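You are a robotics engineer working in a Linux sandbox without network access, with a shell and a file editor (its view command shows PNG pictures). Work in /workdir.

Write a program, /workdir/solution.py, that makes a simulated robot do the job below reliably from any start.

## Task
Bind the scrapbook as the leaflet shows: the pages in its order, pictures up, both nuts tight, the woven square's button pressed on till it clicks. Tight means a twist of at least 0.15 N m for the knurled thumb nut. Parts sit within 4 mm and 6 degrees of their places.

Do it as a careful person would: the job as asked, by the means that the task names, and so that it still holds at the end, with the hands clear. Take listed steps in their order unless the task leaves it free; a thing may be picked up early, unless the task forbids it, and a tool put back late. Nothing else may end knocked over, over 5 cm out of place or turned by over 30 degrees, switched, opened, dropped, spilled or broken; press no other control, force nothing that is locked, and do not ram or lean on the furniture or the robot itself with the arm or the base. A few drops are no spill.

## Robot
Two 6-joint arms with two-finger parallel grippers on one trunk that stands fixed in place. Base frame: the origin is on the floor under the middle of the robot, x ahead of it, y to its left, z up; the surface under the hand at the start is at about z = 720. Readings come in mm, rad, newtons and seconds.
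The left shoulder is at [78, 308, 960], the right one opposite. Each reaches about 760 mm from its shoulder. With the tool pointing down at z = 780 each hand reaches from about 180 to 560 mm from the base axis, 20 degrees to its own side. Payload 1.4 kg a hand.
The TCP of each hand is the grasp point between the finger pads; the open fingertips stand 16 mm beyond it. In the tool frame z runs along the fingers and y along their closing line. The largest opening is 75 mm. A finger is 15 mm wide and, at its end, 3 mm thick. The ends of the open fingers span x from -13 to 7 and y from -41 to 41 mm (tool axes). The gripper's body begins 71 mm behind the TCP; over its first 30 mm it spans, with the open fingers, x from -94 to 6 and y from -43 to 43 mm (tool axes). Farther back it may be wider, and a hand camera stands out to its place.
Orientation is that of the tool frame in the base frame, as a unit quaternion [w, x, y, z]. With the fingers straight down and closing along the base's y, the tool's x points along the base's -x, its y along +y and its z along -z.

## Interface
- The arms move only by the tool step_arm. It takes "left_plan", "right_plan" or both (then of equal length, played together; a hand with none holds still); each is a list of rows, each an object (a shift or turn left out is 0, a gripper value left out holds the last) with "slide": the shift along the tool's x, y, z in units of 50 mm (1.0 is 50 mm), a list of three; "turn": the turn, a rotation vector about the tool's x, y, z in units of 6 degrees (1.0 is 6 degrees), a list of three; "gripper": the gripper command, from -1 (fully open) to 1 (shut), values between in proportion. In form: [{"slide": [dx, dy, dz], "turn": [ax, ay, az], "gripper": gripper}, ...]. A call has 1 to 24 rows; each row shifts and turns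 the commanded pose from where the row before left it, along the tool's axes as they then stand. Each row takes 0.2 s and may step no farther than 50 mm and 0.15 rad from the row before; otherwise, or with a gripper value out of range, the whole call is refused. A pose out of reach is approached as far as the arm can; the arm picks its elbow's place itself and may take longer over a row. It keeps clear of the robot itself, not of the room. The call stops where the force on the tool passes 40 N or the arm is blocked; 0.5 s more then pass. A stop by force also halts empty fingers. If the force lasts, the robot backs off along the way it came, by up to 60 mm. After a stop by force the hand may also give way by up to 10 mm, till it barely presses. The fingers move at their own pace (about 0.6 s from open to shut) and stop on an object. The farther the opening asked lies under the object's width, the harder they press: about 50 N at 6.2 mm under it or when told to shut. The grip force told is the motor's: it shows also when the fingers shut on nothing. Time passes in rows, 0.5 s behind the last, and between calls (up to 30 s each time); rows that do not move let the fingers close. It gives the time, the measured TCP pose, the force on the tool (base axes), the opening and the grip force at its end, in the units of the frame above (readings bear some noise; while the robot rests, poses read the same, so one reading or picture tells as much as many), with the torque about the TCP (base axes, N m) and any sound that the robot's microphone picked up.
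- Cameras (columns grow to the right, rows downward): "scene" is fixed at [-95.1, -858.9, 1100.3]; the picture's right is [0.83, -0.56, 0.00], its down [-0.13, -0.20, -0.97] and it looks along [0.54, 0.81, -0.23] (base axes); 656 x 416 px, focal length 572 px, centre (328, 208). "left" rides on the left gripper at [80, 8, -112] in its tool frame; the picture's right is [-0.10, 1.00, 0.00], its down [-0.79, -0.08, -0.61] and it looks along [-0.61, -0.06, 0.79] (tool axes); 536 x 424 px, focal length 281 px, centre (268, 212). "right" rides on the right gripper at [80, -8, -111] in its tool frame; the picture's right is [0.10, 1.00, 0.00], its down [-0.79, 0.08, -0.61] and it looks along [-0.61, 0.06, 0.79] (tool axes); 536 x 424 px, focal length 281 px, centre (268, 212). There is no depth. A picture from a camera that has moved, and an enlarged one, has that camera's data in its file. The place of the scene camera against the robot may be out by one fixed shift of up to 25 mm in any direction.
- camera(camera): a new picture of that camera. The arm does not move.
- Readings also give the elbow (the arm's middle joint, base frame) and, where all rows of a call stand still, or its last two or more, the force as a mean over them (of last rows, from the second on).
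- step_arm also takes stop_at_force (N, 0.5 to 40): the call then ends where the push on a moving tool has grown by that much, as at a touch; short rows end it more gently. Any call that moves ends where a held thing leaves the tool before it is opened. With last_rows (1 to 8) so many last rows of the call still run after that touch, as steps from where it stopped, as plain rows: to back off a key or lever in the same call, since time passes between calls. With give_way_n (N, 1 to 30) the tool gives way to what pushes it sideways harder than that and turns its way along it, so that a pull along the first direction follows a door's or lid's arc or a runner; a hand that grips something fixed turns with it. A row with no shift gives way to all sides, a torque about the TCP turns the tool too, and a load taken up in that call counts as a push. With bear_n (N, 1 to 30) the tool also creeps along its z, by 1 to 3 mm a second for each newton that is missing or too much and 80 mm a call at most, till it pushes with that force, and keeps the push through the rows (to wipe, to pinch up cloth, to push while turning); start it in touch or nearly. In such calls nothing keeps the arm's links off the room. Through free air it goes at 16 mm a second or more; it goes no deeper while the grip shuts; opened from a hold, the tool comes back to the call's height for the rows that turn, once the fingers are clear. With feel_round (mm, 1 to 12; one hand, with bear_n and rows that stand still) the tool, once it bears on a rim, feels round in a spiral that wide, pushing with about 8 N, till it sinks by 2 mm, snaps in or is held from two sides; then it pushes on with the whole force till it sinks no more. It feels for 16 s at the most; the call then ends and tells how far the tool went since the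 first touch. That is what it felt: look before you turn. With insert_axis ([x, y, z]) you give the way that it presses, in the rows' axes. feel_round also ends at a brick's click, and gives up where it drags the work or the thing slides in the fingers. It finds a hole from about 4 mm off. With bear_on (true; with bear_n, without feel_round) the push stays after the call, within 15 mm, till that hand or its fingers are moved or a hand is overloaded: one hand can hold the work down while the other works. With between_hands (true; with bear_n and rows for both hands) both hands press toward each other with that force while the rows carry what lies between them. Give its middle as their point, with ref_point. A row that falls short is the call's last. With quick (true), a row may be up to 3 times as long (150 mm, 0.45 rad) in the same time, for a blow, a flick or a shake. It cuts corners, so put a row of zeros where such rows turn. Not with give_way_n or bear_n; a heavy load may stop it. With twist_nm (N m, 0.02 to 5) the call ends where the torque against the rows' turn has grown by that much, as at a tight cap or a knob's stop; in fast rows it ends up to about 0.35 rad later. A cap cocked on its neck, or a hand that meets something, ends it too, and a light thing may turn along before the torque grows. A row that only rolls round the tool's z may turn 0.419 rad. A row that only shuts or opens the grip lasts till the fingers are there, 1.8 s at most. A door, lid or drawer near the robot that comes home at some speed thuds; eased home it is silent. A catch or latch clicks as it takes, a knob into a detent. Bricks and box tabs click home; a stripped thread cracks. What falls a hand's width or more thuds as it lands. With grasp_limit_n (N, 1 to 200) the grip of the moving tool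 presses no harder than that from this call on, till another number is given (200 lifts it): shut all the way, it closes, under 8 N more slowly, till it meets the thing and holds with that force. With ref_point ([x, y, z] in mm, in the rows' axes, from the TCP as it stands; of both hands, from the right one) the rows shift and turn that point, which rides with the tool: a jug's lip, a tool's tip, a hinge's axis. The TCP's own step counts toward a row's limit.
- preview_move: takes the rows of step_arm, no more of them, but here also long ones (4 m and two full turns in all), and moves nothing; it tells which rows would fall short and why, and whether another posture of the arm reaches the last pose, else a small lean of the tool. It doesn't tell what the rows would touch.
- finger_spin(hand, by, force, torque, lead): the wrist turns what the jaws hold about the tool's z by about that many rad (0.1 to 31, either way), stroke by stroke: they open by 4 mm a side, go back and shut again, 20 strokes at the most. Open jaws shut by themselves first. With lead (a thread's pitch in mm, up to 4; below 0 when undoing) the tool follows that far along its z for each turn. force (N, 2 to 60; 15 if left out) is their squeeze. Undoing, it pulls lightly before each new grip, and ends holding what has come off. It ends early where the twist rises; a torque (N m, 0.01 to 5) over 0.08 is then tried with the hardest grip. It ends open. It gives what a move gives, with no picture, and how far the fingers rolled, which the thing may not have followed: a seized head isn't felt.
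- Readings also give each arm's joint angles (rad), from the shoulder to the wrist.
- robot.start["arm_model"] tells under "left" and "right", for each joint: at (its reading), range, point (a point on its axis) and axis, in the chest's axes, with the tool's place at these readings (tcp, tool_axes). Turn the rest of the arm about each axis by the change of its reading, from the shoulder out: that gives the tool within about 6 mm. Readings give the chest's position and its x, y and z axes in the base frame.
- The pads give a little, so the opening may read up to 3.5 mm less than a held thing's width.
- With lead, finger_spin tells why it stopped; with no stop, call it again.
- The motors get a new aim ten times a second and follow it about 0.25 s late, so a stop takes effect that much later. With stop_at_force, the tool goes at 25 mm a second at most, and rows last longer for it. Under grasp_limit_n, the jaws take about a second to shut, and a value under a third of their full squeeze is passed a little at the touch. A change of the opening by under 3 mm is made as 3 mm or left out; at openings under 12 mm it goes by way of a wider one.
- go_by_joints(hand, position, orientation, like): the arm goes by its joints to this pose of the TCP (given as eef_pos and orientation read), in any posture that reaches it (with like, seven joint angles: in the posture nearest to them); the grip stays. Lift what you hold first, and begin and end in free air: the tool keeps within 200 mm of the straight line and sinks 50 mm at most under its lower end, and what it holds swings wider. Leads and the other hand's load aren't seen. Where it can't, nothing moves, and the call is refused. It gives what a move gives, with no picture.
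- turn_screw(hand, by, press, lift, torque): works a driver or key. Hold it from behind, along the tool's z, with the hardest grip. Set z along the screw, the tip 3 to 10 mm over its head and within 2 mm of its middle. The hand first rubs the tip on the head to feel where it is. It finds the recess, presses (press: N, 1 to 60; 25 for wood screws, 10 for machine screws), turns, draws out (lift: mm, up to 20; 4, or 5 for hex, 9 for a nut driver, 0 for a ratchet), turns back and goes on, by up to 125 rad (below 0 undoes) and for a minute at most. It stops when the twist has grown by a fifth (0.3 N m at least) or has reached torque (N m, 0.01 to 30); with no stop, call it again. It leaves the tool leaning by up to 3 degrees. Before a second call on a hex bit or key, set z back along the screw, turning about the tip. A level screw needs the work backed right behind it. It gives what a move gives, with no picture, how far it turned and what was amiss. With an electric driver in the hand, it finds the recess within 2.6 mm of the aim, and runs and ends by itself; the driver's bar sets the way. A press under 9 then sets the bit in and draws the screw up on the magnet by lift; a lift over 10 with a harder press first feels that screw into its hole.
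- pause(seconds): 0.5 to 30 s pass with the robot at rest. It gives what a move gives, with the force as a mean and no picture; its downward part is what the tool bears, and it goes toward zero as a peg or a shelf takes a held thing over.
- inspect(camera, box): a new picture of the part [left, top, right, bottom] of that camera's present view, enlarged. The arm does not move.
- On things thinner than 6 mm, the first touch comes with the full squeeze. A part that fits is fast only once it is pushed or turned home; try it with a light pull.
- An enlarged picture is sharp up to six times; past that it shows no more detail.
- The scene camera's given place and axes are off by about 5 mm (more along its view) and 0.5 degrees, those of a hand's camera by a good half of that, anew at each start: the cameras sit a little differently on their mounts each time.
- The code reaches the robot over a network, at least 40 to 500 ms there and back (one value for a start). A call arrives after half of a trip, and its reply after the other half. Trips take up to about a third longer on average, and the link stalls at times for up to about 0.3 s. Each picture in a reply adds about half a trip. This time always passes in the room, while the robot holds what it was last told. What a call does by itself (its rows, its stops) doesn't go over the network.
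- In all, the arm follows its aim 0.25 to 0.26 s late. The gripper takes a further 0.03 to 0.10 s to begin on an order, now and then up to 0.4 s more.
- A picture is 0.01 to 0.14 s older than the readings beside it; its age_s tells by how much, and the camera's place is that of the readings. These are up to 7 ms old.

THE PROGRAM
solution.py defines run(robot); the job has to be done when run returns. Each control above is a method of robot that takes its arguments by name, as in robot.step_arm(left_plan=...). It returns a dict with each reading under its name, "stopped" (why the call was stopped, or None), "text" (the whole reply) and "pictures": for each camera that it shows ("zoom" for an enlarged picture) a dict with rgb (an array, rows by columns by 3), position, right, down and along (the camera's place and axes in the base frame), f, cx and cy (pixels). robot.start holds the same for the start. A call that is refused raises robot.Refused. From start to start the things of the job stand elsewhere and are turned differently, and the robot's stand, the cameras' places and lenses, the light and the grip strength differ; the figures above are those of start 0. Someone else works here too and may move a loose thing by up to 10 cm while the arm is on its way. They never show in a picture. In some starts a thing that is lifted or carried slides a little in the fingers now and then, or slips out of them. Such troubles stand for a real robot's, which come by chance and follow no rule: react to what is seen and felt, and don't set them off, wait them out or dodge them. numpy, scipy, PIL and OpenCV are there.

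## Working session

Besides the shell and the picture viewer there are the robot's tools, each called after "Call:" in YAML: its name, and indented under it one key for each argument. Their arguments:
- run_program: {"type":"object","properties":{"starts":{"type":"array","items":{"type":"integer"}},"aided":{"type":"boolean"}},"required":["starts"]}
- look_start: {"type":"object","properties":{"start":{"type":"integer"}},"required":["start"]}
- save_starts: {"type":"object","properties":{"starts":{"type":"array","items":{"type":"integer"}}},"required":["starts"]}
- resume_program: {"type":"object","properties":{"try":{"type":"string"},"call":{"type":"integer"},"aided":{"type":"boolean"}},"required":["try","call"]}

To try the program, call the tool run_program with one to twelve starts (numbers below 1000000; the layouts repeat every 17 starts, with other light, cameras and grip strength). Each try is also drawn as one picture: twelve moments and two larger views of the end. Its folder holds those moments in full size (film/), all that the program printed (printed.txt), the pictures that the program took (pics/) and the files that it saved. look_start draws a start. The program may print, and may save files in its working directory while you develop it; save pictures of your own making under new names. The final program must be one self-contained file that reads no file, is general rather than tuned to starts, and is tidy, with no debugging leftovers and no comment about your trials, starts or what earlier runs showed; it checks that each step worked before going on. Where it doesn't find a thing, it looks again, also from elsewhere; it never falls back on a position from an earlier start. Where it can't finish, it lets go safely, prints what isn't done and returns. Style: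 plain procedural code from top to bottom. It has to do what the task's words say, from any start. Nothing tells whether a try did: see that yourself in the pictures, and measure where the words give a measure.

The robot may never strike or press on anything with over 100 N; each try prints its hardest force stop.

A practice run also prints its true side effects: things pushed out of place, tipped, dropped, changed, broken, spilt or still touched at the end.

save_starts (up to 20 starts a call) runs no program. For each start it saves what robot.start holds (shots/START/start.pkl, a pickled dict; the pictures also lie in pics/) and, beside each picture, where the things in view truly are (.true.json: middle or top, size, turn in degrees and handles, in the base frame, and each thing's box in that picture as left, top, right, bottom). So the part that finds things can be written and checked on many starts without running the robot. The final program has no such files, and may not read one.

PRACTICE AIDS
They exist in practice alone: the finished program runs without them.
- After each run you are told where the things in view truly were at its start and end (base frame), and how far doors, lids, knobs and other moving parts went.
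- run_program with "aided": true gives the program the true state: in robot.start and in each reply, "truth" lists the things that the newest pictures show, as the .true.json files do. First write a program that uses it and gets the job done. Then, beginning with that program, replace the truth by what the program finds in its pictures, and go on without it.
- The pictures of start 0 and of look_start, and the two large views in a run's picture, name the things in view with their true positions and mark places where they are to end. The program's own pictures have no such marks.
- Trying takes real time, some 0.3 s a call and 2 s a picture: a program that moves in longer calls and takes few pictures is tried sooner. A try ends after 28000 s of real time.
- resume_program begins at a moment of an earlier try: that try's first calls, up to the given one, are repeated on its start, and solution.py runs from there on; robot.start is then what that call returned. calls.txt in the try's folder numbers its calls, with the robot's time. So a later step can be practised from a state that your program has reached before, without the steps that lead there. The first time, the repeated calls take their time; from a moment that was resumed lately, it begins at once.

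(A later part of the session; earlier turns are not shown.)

```bash
cd /workdir; d=$(ls -d runs/* | tail -1); echo $d; tail -n +14 $d/notes.txt | sed 's/  */ /g' | grep -v ' nut 0' | cut -c1-220
```

```text
runs/029_start0
1019 p156 dip 0 [0. 0.] [0. 0. 0.] [-0.7 -0.3 1.2]
1022 p157 seen 0.81 [-1.06 -1.08 27.64 0.6 0.29 -0.22] moved [ 0.58 -0.36 0.74]
1028 p158 laid 0.8254716981132075 [-0.71 -1.04 2.29 1.53 0.24 -0.21]
1043 p158 rub [-2.83 -2.66 -1.39] [-2.6, -1.6, 2.1]
1045 p158 rub [-3.49 -1.58 -1.06] [2.2, 0.8, 3.7]
1046 p158 rub [-2.67 -3.64 -1.44] [-2.9, 0.2, 2.6]
1048 p158 rub [-3.78 -1.29 -1.61] [-2.2, -2.0, 4.2]
1049 p158 rub [-2.26 -3.33 -1.26] [0.5, 1.4, 3.6]
1051 p158 rub [-3.6 -1.77 -1.52] [-1.4, -1.6, 2.6]
1054 p159 laid 0.0 [-3.97 -2.62 1.53 0. 0. 0. ]
1060 p161 nut score 0.88 share 0.83 [-86.28 -71.26 -17.46 -0.01 -0.06 -0. ]
1060 p161 right (-28, 0) 129.26218078581547 10.000000000000012
1076 p163 near 0.91 [ 1.23 -0.9 -0.38 -0.03 0.12 -0. ]
1083 p163 grip 23.9 28.7 [-1.31 -0.77 -1.02]
1094 p165 cover 0.75 [ 0.37 1.25 3.52 0.61 -0.32 -0.41]
1094 p166 post 0.5714285714285714 [-1.21 -1.16 -1.08]
1097 p167 cover 0.75 [-0.04 0.71 3.97 0.64 -0.33 -0.45]
1097 p168 seen 0.86 [-29.21 -2.38 49.19 -0.47 1.34 60.04] moved [ 0.24 -0.93 -3.23]
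1097 p169 cover 0.75 [-0.04 0.71 3.94 0.62 -0.3 -0.4 ]
1097 p170 seen 0.86 [-29.22 -1.98 48.63 -0.23 1.13 60.04] moved [-0. 0.4 -0.56]
1104 p171 cover 0.70 [-1.32 0.45 4.6 0.68 -0.32 -0.49]
1104 p172 seen 0.84 [-28.25 -0.61 30.31 -0.25 -0.07 59.84] moved [ 1.15 -0.05 -0.5 ]
1104 p172 dip 0 [0. 0.] [0. 0. 0.] [ 1.5 -0.3 0.4]
1112 p172 stroke 0 twist 0.090 yaw -59.4 28.7 [-1.6, 0.5, 2.5] [-3.45 0.22 -2.12] []
1134 p173 stroke 1 twist 0.079 yaw -60.0 22.4 [2.3, 2.7, 1.4] [-0.46 -0.23 -1.96] []
1158 p174 stroke 2 twist 0.037 yaw -59.5 22.5 [1.7, 0.9, 1.3] [ 0.36 -0.31 -0.84] []
1183 p175 stroke 3 twist 0.046 yaw -59.8 23.5 [-1.7, 0.3, 1.7] [-0.69 -0.02 -0.6 ] []
1205 p176 stroke 4 twist 0.045 yaw -59.9 21.9 [1.2, 2.9, 1.7] [-0.53 0.78 -0.68] []
1229 p177 stroke 5 twist 0.077 yaw -59.8 22.0 [1.5, 1.0, -0.1] [ 0.11 -1.02 -0.61] []
1251 p178 stroke 6 twist 0.029 yaw -59.8 23.4 [2.1, 2.1, 2.4] [-0.03 -0.09 -0.94] []
1274 p179 stroke 7 twist 0.034 yaw -59.6 23.5 [1.3, 2.4, 1.4] [-0.79 1.1 -1.13] []
1297 p180 stroke 8 twist 0.066 yaw -60.0 23.1 [2.1, 2.0, 0.0] [-0.92 0.53 -0.9 ] []
1320 p181 stroke 9 twist 0.004 yaw -59.8 24.3 [1.1, 1.8, 1.1] [-0.29 1.36 -0.78] []
1345 p182 stroke 10 twist 0.082 yaw -60.0 22.0 [0.8, 0.5, 1.3] [-0.7 0.21 -0.26] []
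1369 p183 stroke 11 twist 0.053 yaw -60.0 24.3 [0.5, 0.5, 1.7] [ 0.84 -1.42 0.31] []
1392 p184 stroke 12 twist 0.051 yaw -59.6 23.8 [0.4, 1.3, 0.1] [-1.07 0.78 -1.07] []
1417 p185 stroke 13 twist 0.054 yaw -59.9 23.6 [2.6, 4.3, 0.7] [-1.01 2.21 -2.4 ] []
1439 p186 stroke 14 twist 0.048 yaw -59.8 22.7 [-0.5, -0.4, 0.5] [-0.63 0.36 -1.32] []
1462 p187 stroke 15 twist 0.061 yaw -59.6 22.0 [2.5, 1.8, 3.8] [ 0.29 -0.48 -0.38] []
1485 p188 stroke 16 twist 0.062 yaw -59.6 22.8 [0.3, 1.6, 0.7] [-0.62 0.53 -0.8 ] []
1509 p189 stroke 17 twist 0.040 yaw -59.7 23.0 [2.6, 2.7, 1.3] [ 0.27 0.79 -0.64] []
1527 p190 stopped: stopped in row 8 (right hand): the torque grew by the amount asked; the commanded pose is now the measured one
1527 p190 stroke 18 twist -0.075 yaw 29.7 21.1 [0.4, 1.3, 0.2] [1.53 0.74 0.99] [('stopped', 'stopped in row 8 (right hand): the torque grew by the amount asked; the commanded pose is '), ('stopped in row 8 (right hand)'
1536 p191 step -1.5 -0.78 twist 0.199 [3.7, 2.1, 1.8] [-0.09, 0.08, 0.2] [ 0.1 -1.45 -0.92] []
1538 p191 step -3.0 -1.56 twist 0.149 [-0.1, -1.7, -0.6] [0.08, 0.08, 0.15] [-0.98 -0.2 -1.03] []
1539 p191 step -4.5 -3.01 twist 0.119 [0.4, -0.3, -0.3] [0.0, 0.02, 0.12] [-0.1 -1.06 -1.05] []
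1540 p191 step -6.0 -4.40 twist 0.138 [0.5, -0.7, 0.0] [0.07, 0.11, 0.14] [-0.39 -0.76 -0.98] []
1542 p191 step -7.5 -6.21 twist 0.169 [-0.5, -1.5, 0.4] [0.11, 0.13, 0.17] [-0.41 -0.98 -1.37] []
1543 p191 step -9.0 -7.49 twist 0.176 [1.3, -1.1, 0.5] [0.07, 0.09, 0.18] [-0.24 -0.92 -1.02] []
1544 p191 step -10.5 -9.00 twist 0.191 [0.1, 0.6, -0.5] [0.09, 0.07, 0.19] [-0.22 -0.94 -1.01] []
1546 p191 step -12.0 -10.65 twist 0.188 [0.2, -0.9, 0.4] [0.06, 0.09, 0.19] [-0.34 -0.92 -1.04] []
1547 p191 step -13.5 -11.89 twist 0.179 [0.0, -0.4, -0.2] [0.11, 0.08, 0.18] [-0.33 -0.9 -1.05] []
1548 p191 step -15.0 -13.17 twist 0.198 [-0.1, -1.4, 0.6] [0.11, 0.05, 0.2] [-0.32 -0.89 -0.97] []
1550 p191 step -16.5 -14.77 twist 0.179 [0.0, -0.7, -0.1] [0.03, 0.05, 0.18] [-0.47 -1.01 -1.12] []
1551 p191 step -18.0 -16.34 twist 0.209 [0.4, -0.1, 0.7] [0.11, 0.07, 0.21] [-0.46 -1.11 -1.12] []
1552 p191 step -19.5 -17.95 twist 0.178 [0.6, -0.5, 0.7] [0.11, 0.07, 0.18] [-0.44 -0.96 -1.06] []
1554 p191 step -21.0 -19.29 twist 0.195 [0.3, -2.6, 2.8] [0.19, 0.07, 0.2] [-0.76 -0.85 -1.67] []
1555 p191 step -22.5 -20.75 twist 0.220 [-1.1, -0.8, -0.5] [0.13, 0.03, 0.22] [-0.47 -1. -1.2 ] []
1556 p191 step -24.0 -21.95 twist 0.208 [1.2, -0.4, -0.3] [0.05, 0.05, 0.21] [-0.35 -0.97 -1.11] []
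1558 p191 step -25.5 -23.76 twist 0.239 [1.1, 0.1, 0.0] [0.11, 0.06, 0.24] [-0.38 -0.91 -1.15] []
1559 p191 step -27.0 -24.97 twist 0.259 [0.9, 0.1, 0.0] [0.12, 0.04, 0.26] [-0.46 -0.88 -1.17] []
1560 p191 step -28.5 -26.51 twist 0.198 [0.7, -0.6, 0.0] [0.13, 0.01, 0.2] [-0.43 -0.87 -1.17] []
1562 p191 step -30.0 -27.71 twist 0.230 [0.2, -0.1, 0.2] [0.18, 0.05, 0.23] [-0.41 -0.84 -1.08] []
1563 p191 step -31.5 -29.60 twist 0.248 [0.2, -0.8, -0.9] [0.14, 0.01, 0.25] [-0.42 -0.55 -0.83] []
1564 p191 step -33.0 -30.80 twist 0.288 [0.2, -0.7, -0.1] [0.07, 0.02, 0.29] [-0.49 -0.52 -0.85] []
1566 p191 step -34.5 -32.19 twist 0.271 [-0.1, 0.2, 0.4] [0.06, 0.0, 0.27] [-0.38 -0.56 -0.88] []
1567 p191 step -36.0 -33.73 twist 0.347 [0.5, -1.2, -1.2] [0.16, -0.02, 0.35] [-0.56 -0.4 -0.91] []
1568 p191 step -37.5 -35.15 twist 0.290 [-2.5, -1.2, 0.2] [0.12, -0.04, 0.29] [-0.67 -0.6 -1.29] []
1570 p191 step -39.0 -36.53 twist 0.280 [0.1, 0.1, 0.3] [-0.05, -0.09, 0.28] [-0.51 -0.49 -0.94] []
1571 p191 step -40.5 -37.81 twist 0.301 [1.1, 1.0, 0.9] [-0.1, -0.07, 0.3] [-0.68 -0.44 -0.86] []
1572 p191 step -42.0 -39.33 twist 0.280 [1.7, 0.4, 0.7] [-0.06, -0.05, 0.28] [-0.64 -0.42 -0.86] []
1574 p191 step -43.5 -40.72 twist 0.320 [1.2, 0.4, 0.5] [0.08, -0.02, 0.32] [-0.61 -0.35 -0.89] []
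1575 p191 step -45.0 -42.21 twist 0.362 [-0.3, 1.0, 1.8] [-0.16, -0.06, 0.36] [-0.65 -0.43 -1.14] []
1587 p192 stopped: stopped in row 4 (right hand): the torque grew by the amount asked; the commanded pose is now the measured one
1587 p192 slow False -0.35741735906114513 -0.02007984453991343 [0.02, 0.02, -0.02] [-0.24 0.58 0.67] [('stopped', 'stopped in row 4 (right hand): the torque grew by the amount asked; the commanded pose is '), ('stopped i
1595 p193 cover 0.73 [ 1.5 -1.06 4.46 -0.1 0.18 -0.45]
1600 p195 square score 0.94 share 0.85 [-73.52 283.47 -2.61 0.03 0. 3.83]
1600 p195 square plan 0.991 90 right 20
1610 p197 near 0.91 [ 0.87 -0.69 -1.11 0.01 0.08 0.31]
1620 p197 grip 53.6 9.8 [1.04 4.13 2.39]
1631 p199 cover 0.82 [ 4.36 1.73 -0.59 -0.58 0.13 -0.73]
1633 p200 cover 0.81 [ 4.4 1.59 -0.54 -0.57 0.21 -0.74]
1633 p201 seen 0.90 [ -7.23 -70.03 50.08 1.12 -0.44 90.73] moved [-1.19 -0.38 0.77]
1633 p202 cover 0.81 [ 4.37 1.65 -0.57 -0.58 0.26 -0.75]
1633 p203 seen 0.90 [ -7.22 -70.35 50.19 1.18 -0.65 90.9 ] moved [-0. -0.32 0.11]
1640 p204 cover 0.80 [ 3.05 3.29 -1.16 -0.54 0.26 -0.47]
1640 p205 seen 0.90 [ -4.76 -71.55 37.79 0.26 0.32 89.52] moved [ 1.08 -1.59 0.64]
1640 p205 dip 0 [0. 0.] [0. 0. 0.] [-1.1 -2.5 7.5]
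1645 p206 cover 0.80 [ 3.06 3.01 -0.6 -0.59 0.26 -0.5 ]
1645 p207 seen 0.90 [ -4.42 -69.05 29.77 0.14 0.41 90.46] moved [-0.19 0.18 -0.45]
1645 p207 dip 1 [0. 0.] [0.69 2.29 0.38] [0.4 0. 1.5]
1652 p208 cover 0.81 [ 3.96 2.95 0.52 -0.55 0.03 -0.63]
1652 p209 laid 0.9056603773584906 [-0.51 -0.14 -0.13 0.37 0.12 0.48]
1659 p211 button score 0.77 share 0.50 [ 79.34 -80.71 -17.96 0.01 0.03 -0. ]
1665 p213 button score 0.66 share 0.52 [ 81.14 -79.36 -17.39 0.05 0.03 -0. ]
1665 p214 button score 0.55 share 0.25 [315.22 346.49 -14.67 -0.01 0.01 -0. ]
1673 p216 button score 0.93 share 0.41 [164.63 302.4 -17.42 0.01 -0.01 0. ]
1673 p217 button score 0.69 share 0.10 [155.65 297.69 -17.41 0. 0. -0. ]
1673 p218 button score 0.69 share 0.38 [ 79.27 -79.6 -18.77 -0. 0.02 0. ]
1673 p219 button score 0.61 share 0.33 [262.58 -93.56 -17.17 -0.01 -0. -0. ]
1682 p221 button score 0.73 share 0.38 [297.67 202.19 -15.88 -0. -0.01 -0. ]
1682 p222 button score 0.69 share 0.37 [311.55 255.93 -15.3 0.01 -0.01 -0. ]
1682 p223 button score 0.69 share 0.24 [247.49 196.78 -18.29 0. 0. -0. ]
1682 p224 button score 0.68 share 0.24 [302.64 183.5 -17.84 -0. 0. 0. ]
1698 p226 button score 0.78 share 0.02 [-105.78 -149.57 -17. -0. -0. 0. ]
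1698 p227 button score 0.76 share 0.00 [ 15.28 -150.19 -20.61 0. -0. -0. ]
1698 p228 button score 0.76 share 0.00 [ -85.1 -148.41 -21.64 -0. 0. -0. ]
1698 p229 button score 0.76 share 0.00 [ 2.67 -152.3 -20.64 -0. 0. 0. ]
1706 p231 button score 0.87 share 0.76 [171.23 303.67 -18.63 0.05 -0.05 -0. ]
1706 p231 button plan 0.4017444880462572 left 0 -40 25.000000000000004
1724 p233 near 0.76 [ 2.71 1.43 -0.83 -0.05 0.15 0. ]
1733 p233 grip 22.1 49.8 [ 0.61 0.24 -0.04]
1763 p238 cover 0.80 [ 2.05 2.15 0.63 -0.29 0.16 -0.72]
1765 p239 cover 0.81 [ 1.58 2.14 0.53 -0.31 0.03 -0.77]
1765 p240 seen 0.73 [ -5.25 -69.92 48.57 1.37 3.55 -39.99] moved [-1.04 -0.9 -1.57]
1770 p241 cover 0.85 [ 2.87 2.34 0.16 -0.45 0.11 -0.72]
1770 p242 seen 0.73 [ -4.32 -71.07 33.62 0.14 0.37 -40.4 ] moved [-0.33 -1.12 0.68]
1770 p242 button [-0.41 -2.39 -3.38 0.25 0.29 -0.4 ] []
1773 p242 push 4 [ 0.01 -0.18 -1.11 -0.14 -0.07 -0.02] [0.1, -0.5, 1.4] []
1773 p243 cover 0.83 [ 2.7 2.73 -0.24 -0.28 0.05 -0.81]
1773 p244 seen 0.69 [ -3.64 -71.18 33.05 0.25 0.63 -40.42] moved [0.64 0.12 0.54]
1776 p244 push 7 [-0.38 -0.05 -2.1 0.14 0.07 0.02] [0.6, -1.2, 3.2] []
1776 p245 cover 0.81 [ 1.59 2.55 -0.34 0.23 -0.56 -0.92]
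1776 p246 seen 0.69 [ -3.2 -70.95 32.77 0.41 0.67 -40.38] moved [ 0.88 -0. 0.72]
1779 p246 push 10 [ 0.85 1.09 -5.77 -0.03 0.01 0.11] [2.5, -2.3, 6.2] []
1779 p247 cover 0.80 [ 1.12 5.02 -0.22 0.18 -0.11 -0.98]
1779 p248 seen 0.58 [ -2.41 -71.54 29.83 0.56 1.24 -40.29] moved [-0.47 -1.69 0.73]
1782 p248 push 13 [-1.92 1.25 -6.87 0.37 0.22 -0.18] [1.4, 0.1, 7.9] []
1782 p249 cover 0.79 [-0.74 3.66 -1.52 0.58 -0.35 -1.01]
1782 p250 seen 0.67 [ -2.91 -69.85 30.43 0.46 0.71 -40.59] moved [ 1.91 -0.28 2.45]
1785 p250 push 16 [-0.21 2.94 -7.71 0.46 0.34 0.08] [0.9, -2.0, 9.2] []
1785 p251 cover 0.79 [ 0.13 6.81 -1.71 0.48 0.16 -1.03]
1785 p252 seen 0.65 [ -2.95 -70.62 29.99 0.46 0.9 -40.32] moved [-1.74 -2.5 0.42]
1788 p252 push 19 [-2.39 1.1 -9.46 0.57 0.39 -0.28] [0.4, 0.2, 12.5] [('heard', 'snap')]
1788 p253 cover 0.79 [-2.25 5.67 -2.52 0.64 0.21 -1.29]
1788 p254 seen 0.69 [ -2.5 -71.44 29. 1.47 3.38 -40.67] moved [2.68 0.99 0.77]
1792 p254 stopped: stopped in row 4 (left hand): the arm was blocked; the commanded pose is now the measured one
1792 p254 push 22 [ 2.92 -0.85 -4.93 -0.34 -0.49 0.19] [-0.4, -0.6, -0.6] [('stopped', 'stopped in row 4 (left hand): the arm was blocked; the commanded pose is now the measured '), ('stops so far', '1'), ('stopped in ro
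1792 p255 cover 0.82 [ 2.88 2.04 0.6 -0.17 -0.5 -0.63]
1792 p256 seen 0.32 [ 1.98 -74.51 33.29 0.95 2.31 -40.2 ] moved [-1.18 -0.96 -0.39]
```

```bash
cd /workdir && ls && ls src && wc -l src/*.py && cat mk.sh && cat src/s1_core.py
```

```text
__pycache__
an1.py
an10.py
an11.py
an12.py
an13.py
an14.py
an15.py
an16.py
an17.py
an18.py
an2.py
an3.py
an4.py
an5.py
an6.py
an7.py
an8.py
an9.py
base.py
cks.txt
dips.py
ed.py
kin.py
mk.sh
mont.py
obs1.pkl
off.py
pics
plot.py
runs
search1.py
search2.py
search3.py
shots
solution.py
src
start0
t1.py
t2.py
v1.py
v2.py
x1.py
x10.py
x11.py
x12.py
x2.py
x3.py
x4.py
x5.py
x6.py
x7.py
x8.py
x9.py
dev.py
s1_core.py
s2_plan.py
s3_vision.py
s4_calib.py
s5_parts.py
s6_hold.py
s7_pages.py
s8_nuts.py
s9_top.py
t_cal.py
t_cover.py
t_drift.py
t_motion.py
t_nut.py
t_page.py
   59 src/dev.py
  288 src/s1_core.py
  203 src/s2_plan.py
  258 src/s3_vision.py
  128 src/s4_calib.py
   78 src/s5_parts.py
  152 src/s6_hold.py
  197 src/s7_pages.py
   73 src/s8_nuts.py
   25 src/s9_top.py
   15 src/t_cal.py
    4 src/t_cover.py
   23 src/t_drift.py
   12 src/t_motion.py
   92 src/t_nut.py
   10 src/t_page.py
 1617 total
#!/bin/bash
cd /workdir; cat src/s[0-9]_*.py src/dev.py src/$1 > solution.py; python3 -m py_compile solution.py
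"""Binds the scrapbook: pages and spacers, front cover, two nuts, woven square, button.

Lengths are in mm. Poses are 4 x 4 matrices in the base frame unless named otherwise. The book's frame
lies in the middle of the back cover's upper face, with y toward the spine and z up.
"""
from itertools import product
from types import SimpleNamespace

import cv2
import numpy as np
from numpy.linalg import inv, norm
from scipy.optimize import least_squares
from scipy.spatial.transform import Rotation

HANDS = ("left", "right")
OTHER = {"left": "right", "right": "left"}
JOINTS = [0, 1, 3, 4, 5, 6]
DOWN = np.diag([-1.0, 1.0, -1.0, 1.0])
FULL_OPENING = 75.0
FRICTION = np.array([0.005, 0.014, 0.007, 0.005, 0.009, 0.007])  # rad that a moving joint trails its aim
LEVER = np.array([450.0, 450.0, 350.0, 250.0, 200.0, 100.0])  # mm at the tool for a rad at the joint
STIFFNESS = np.array([80.0, 80.0, 80.0, 10.0, 10.0, 10.0])  # N m for a rad between a joint and its aim
STRAIGHT_ELBOW = 0.24

world = SimpleNamespace()


# ---------------------------------------------------------------- geometry

def shift(x=0.0, y=0.0, z=0.0):
    pose = np.eye(4)
    pose[:3, 3] = x, y, z
    return pose


def step(vector):
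    """The pose of a shift (mm) and a rotation vector (rad)."""
    pose = shift(*vector[:3])
    pose[:3, :3] = cv2.Rodrigues(np.array(vector[3:], float))[0]
    return pose


def turn(x=0.0, y=0.0, z=0.0):
    """The pose of a rotation vector in degrees."""
    return step([0, 0, 0, *np.radians([x, y, z])])


def gap(start, end):
    """The shift and the rotation vector, in base axes, that lead from one pose to another."""
    return np.r_[end[:3, 3] - start[:3, 3], Rotation.from_matrix(end[:3, :3] @ start[:3, :3].T).as_rotvec()]


def moved(pose, vector):
    """A pose after a shift and a turn about its own origin, both in base axes."""
    result = step(vector) @ pose
    result[:3, 3] = pose[:3, 3] + vector[:3]
    return result


def about(pose, pivot, rotation):
    """A pose after a rotation, in base axes, about one of its own points."""
    result = rotation @ pose
    result[:3, 3] += placed(pose, pivot) - placed(result, pivot)
    return result


def placed(pose, points):
    return np.asarray(points, float) @ pose[:3, :3].T + pose[:3, 3]


def heading(pose):
    return np.degrees(np.arctan2(pose[1, 0], pose[0, 0]))


# ---------------------------------------------------------------- kinematics

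def read_tool(hand):
    w, x, y, z = world.reading[hand + "_orientation"]
    pose = shift(*world.reading[hand + "_eef_pos"])
    pose[:3, :3] = Rotation.from_quat([x, y, z, w]).as_matrix()
    return pose


def read_camera(picture):
    pose = shift(*picture["position"])
    axes = np.column_stack([picture["right"], picture["down"], picture["along"]])
    pose[:3, :3] = Rotation.from_matrix(axes).as_matrix()
    return pose


def make_arm(hand):
    model = world.robot.start["arm_model"][hand]
    chest = np.array(world.robot.start["chest position"])
    axes = np.array(model["axis"])[JOINTS]
    tool = shift(*(chest + model["tcp"]))
    tool[:3, :3] = Rotation.from_matrix(np.array(model["tool_axes"]).T).as_matrix()
    at = np.array(model["at"])[JOINTS]
    return SimpleNamespace(
        at=at, limits=np.array(model["range"])[JOINTS], axes=axes / norm(axes, axis=1)[:, None],
        points=chest + np.array(model["point"])[JOINTS], tool=tool,
        mount=inv(tool) @ read_camera(world.robot.start["pictures"][hand]),
        base=np.eye(4), offsets=np.zeros(6), give=np.zeros(3), lens=np.eye(4),
        aim=at.copy(), way=np.zeros(6), sag=np.zeros(6), friction=FRICTION.copy(),
        opening=FULL_OPENING, held=None, load=None, balance=np.ones(3))


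def chain(hand, angles):
    """The tool's pose, and a point and the direction of each joint's axis."""
    arm = world.arms[hand]
    pose, link = arm.base, np.eye(4)
    points, axes = np.empty((6, 3)), np.empty((6, 3))
    for i in range(6):
        points[i] = pose[:3, :3] @ arm.points[i] + pose[:3, 3]
        axes[i] = pose[:3, :3] @ arm.axes[i]
        link[:3, :3] = cv2.Rodrigues(arm.axes[i] * (angles[i] - arm.at[i]))[0]
        link[:3, 3] = arm.points[i] - link[:3, :3] @ arm.points[i]
        pose = pose @ link
    return pose @ arm.tool, points, axes


def tool_at(hand, angles):
    return chain(hand, angles)[0]


def jacobian(hand, angles):
    pose, points, axes = chain(hand, angles)
    return pose, np.vstack([np.cross(axes, pose[:3, 3] - points).T, axes.T])


def solve(hand, pose, seed=None, nearest=False):
    """The joint angles that bring the tool to a pose; out of reach the nearest ones, or None."""
    arm = world.arms[hand]
    if seed is None:
        toward = placed(pose, [-44, 0, -166]) - arm.points[0]
        seed = [np.arctan2(toward[1], toward[0]) * arm.axes[0, 2], 0.7, 1.6, 0.5, 1.57, 0.0]
    angles, weight = np.array(seed, float), np.array([1, 1, 1, 200, 200, 200.0])
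    for _ in range(30):
        now, slope = jacobian(hand, angles)
        error, slope = gap(now, pose) * weight, slope * weight[:, None]
        if norm(error) < 0.02:
            return angles
        change = np.linalg.solve(slope.T @ slope + 20 * np.eye(6), slope.T @ error)
        angles = angles + change * min(1, 0.5 / np.abs(change).max())
        angles[2] = max(angles[2], STRAIGHT_ELBOW + 0.1)
    return angles if nearest else None


def joint_errors(hand, angles):
    """How far the joints truly stand from their readings: fixed offsets, and give under the arm's weight."""
    arm = world.arms[hand]
    pose, points, axes = chain(hand, angles)
    masses = np.array([(points[1] + points[2]) / 2, (points[2] + points[3]) / 2, placed(pose, [-44, 0, -150])])
    moments = [np.cross(masses[i:] - points[i + 1], [0, 0, -0.012]).sum(0) @ axes[i + 1] for i in range(3)]
    return arm.offsets + np.r_[0, arm.give * moments, 0, 0]


def motor_angles(hand):
    return solve(hand, world.arms[hand].base @ read_tool(hand), np.array(world.reading[hand + "_joint angles"])[JOINTS], True)


def joints(hand):
    """The true joint angles now."""
    angles = motor_angles(hand)
    return angles + joint_errors(hand, angles)


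def tool(hand):
    """The true pose of the tool now."""
    return tool_at(hand, joints(hand))


def as_read(hand, angles):
    """The readings at which the joints truly stand at these angles."""
    return angles - joint_errors(hand, angles - joint_errors(hand, angles))


# ---------------------------------------------------------------- moving

def aim_here(hand):
    """Makes the present pose the commanded one, from which later rows count."""
    reading = world.reading
    world.arms[hand].aim, world.arms[hand].sag = motor_angles(hand), np.zeros(6)
    try:
        world.reading = world.robot.go_by_joints(hand=hand, position=reading[hand + "_eef_pos"],
                                                 orientation=reading[hand + "_orientation"],
                                                 like=reading[hand + "_joint angles"])
    except world.robot.Refused:
        pass


def send(hand, aims, opening=None, **options):
    """Plays motor aims as rows. False if the robot stopped the move."""
    arm = world.arms[hand]
    rows, reached = [], []
    before = arm.aim
    for aim in np.clip(aims, arm.limits[:, 0] + 0.015, arm.limits[:, 1] - 0.015):
        size = gap(tool_at(hand, before), tool_at(hand, aim))
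        parts = int(max(norm(size[:3]) / 45, norm(size[3:]) / 0.135)) + 1
        for part in np.linspace(before, aim, parts + 1)[1:]:
            change = gap(np.eye(4), inv(tool_at(hand, before)) @ tool_at(hand, part))
            rows.append({"slide": list(change[:3] / 50), "turn": list(np.degrees(change[3:]) / 6)})
            reached.append(part)
            before = part
    if opening is not None:
        rows[0]["gripper"] = 1 - 2 * opening / FULL_OPENING
        arm.opening = opening
    for first in range(0, len(rows), 24):
        world.reading = world.robot.step_arm(**{hand + "_plan": rows[first:first + 24]}, **options)
        if world.reading["stopped"]:
            note("stopped:", world.reading["stopped"])
            for name in HANDS:
                world.arms[name].aim = motor_angles(name)
            return False
        if any("out of reach" in name for name in world.reading):
            note("out of reach", [v for k, v in world.reading.items() if "out of reach" in k])
            aim_here(hand)
            return False
        arm.aim = reached[first:first + 24][-1]
    return True


def follow(hand, path, force=(0, 0, 0), **options):
    """Runs through true joint angles, bearing with `force` on what the tool meets.

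    A moving joint's aim leads it by what friction holds it back.
    """
    arm = world.arms[hand]
    aims, before, arm.way = [], joints(hand), np.zeros(6)
    for angles in path:
        moving = np.abs(angles - before) * LEVER > 0.25
        arm.way = np.where(moving, np.sign(angles - before), arm.way)
        before = np.where(moving, angles, before)
        bearing = np.array(force) @ jacobian(hand, before)[1][:3] / 1000 / STIFFNESS
        aims.append(as_read(hand, before) + arm.sag + arm.way * arm.friction + bearing)
    return send(hand, aims, **options)


def settle(hand, angles, within, rounds=4):
    """Nudges the joints in free air till the tool is within so many mm of their pose, and learns their friction."""
    arm = world.arms[hand]
    for left in range(rounds, -1, -1):
        now = joints(hand)
        error = np.clip(angles - now, -0.01, 0.01) * np.abs(arm.way)
        arm.friction = np.clip(arm.friction + 0.15 * arm.way * error, 0.4 * FRICTION, 2 * FRICTION)
        arm.sag = np.clip(arm.sag + 0.25 * error, -0.012, 0.012)
        miss = gap(tool_at(hand, now), tool_at(hand, angles))
        if max(norm(miss[:3]), 100 * norm(miss[3:])) < within or not left or not follow(hand, [angles]):
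            return


def eased(count):
    """Shares of a way, one a row, that start and end gently."""
    share = np.arange(1, count + 1) / count
    return 0.35 * share + 0.65 * (1 - np.cos(np.pi * share)) / 2


def line(hand, start, pose, pace):
    """Joint angles along the straight way from the angles `start` to a pose, or None."""
    begin = tool_at(hand, start)
    way = gap(begin, pose)
    path = [start]
    for share in eased(int(max(norm(way[:3]), 250 * norm(way[3:])) / pace) + 1):
        path.append(solve(hand, moved(begin, way * share), path[-1]))
        if path[-1] is None:
            return None
    return path[1:]


def glide(hand, pose, pace=12.0, within=None, **options):
    """Moves the tool straight to a pose, by about `pace` mm a row."""
    path = line(hand, joints(hand), pose, pace)
    if path is None or not follow(hand, path, **options):
        return False
    if within:
        settle(hand, path[-1], within)
    return True


def grip(hand, opening, force=200):
    """Moves the fingers alone and gives the opening that they come to."""
    send(hand, [world.arms[hand].aim] * 3, opening, grasp_limit_n=force)
    return width(hand)


def width(hand):
    return world.reading[hand + "_grip_width"]
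```

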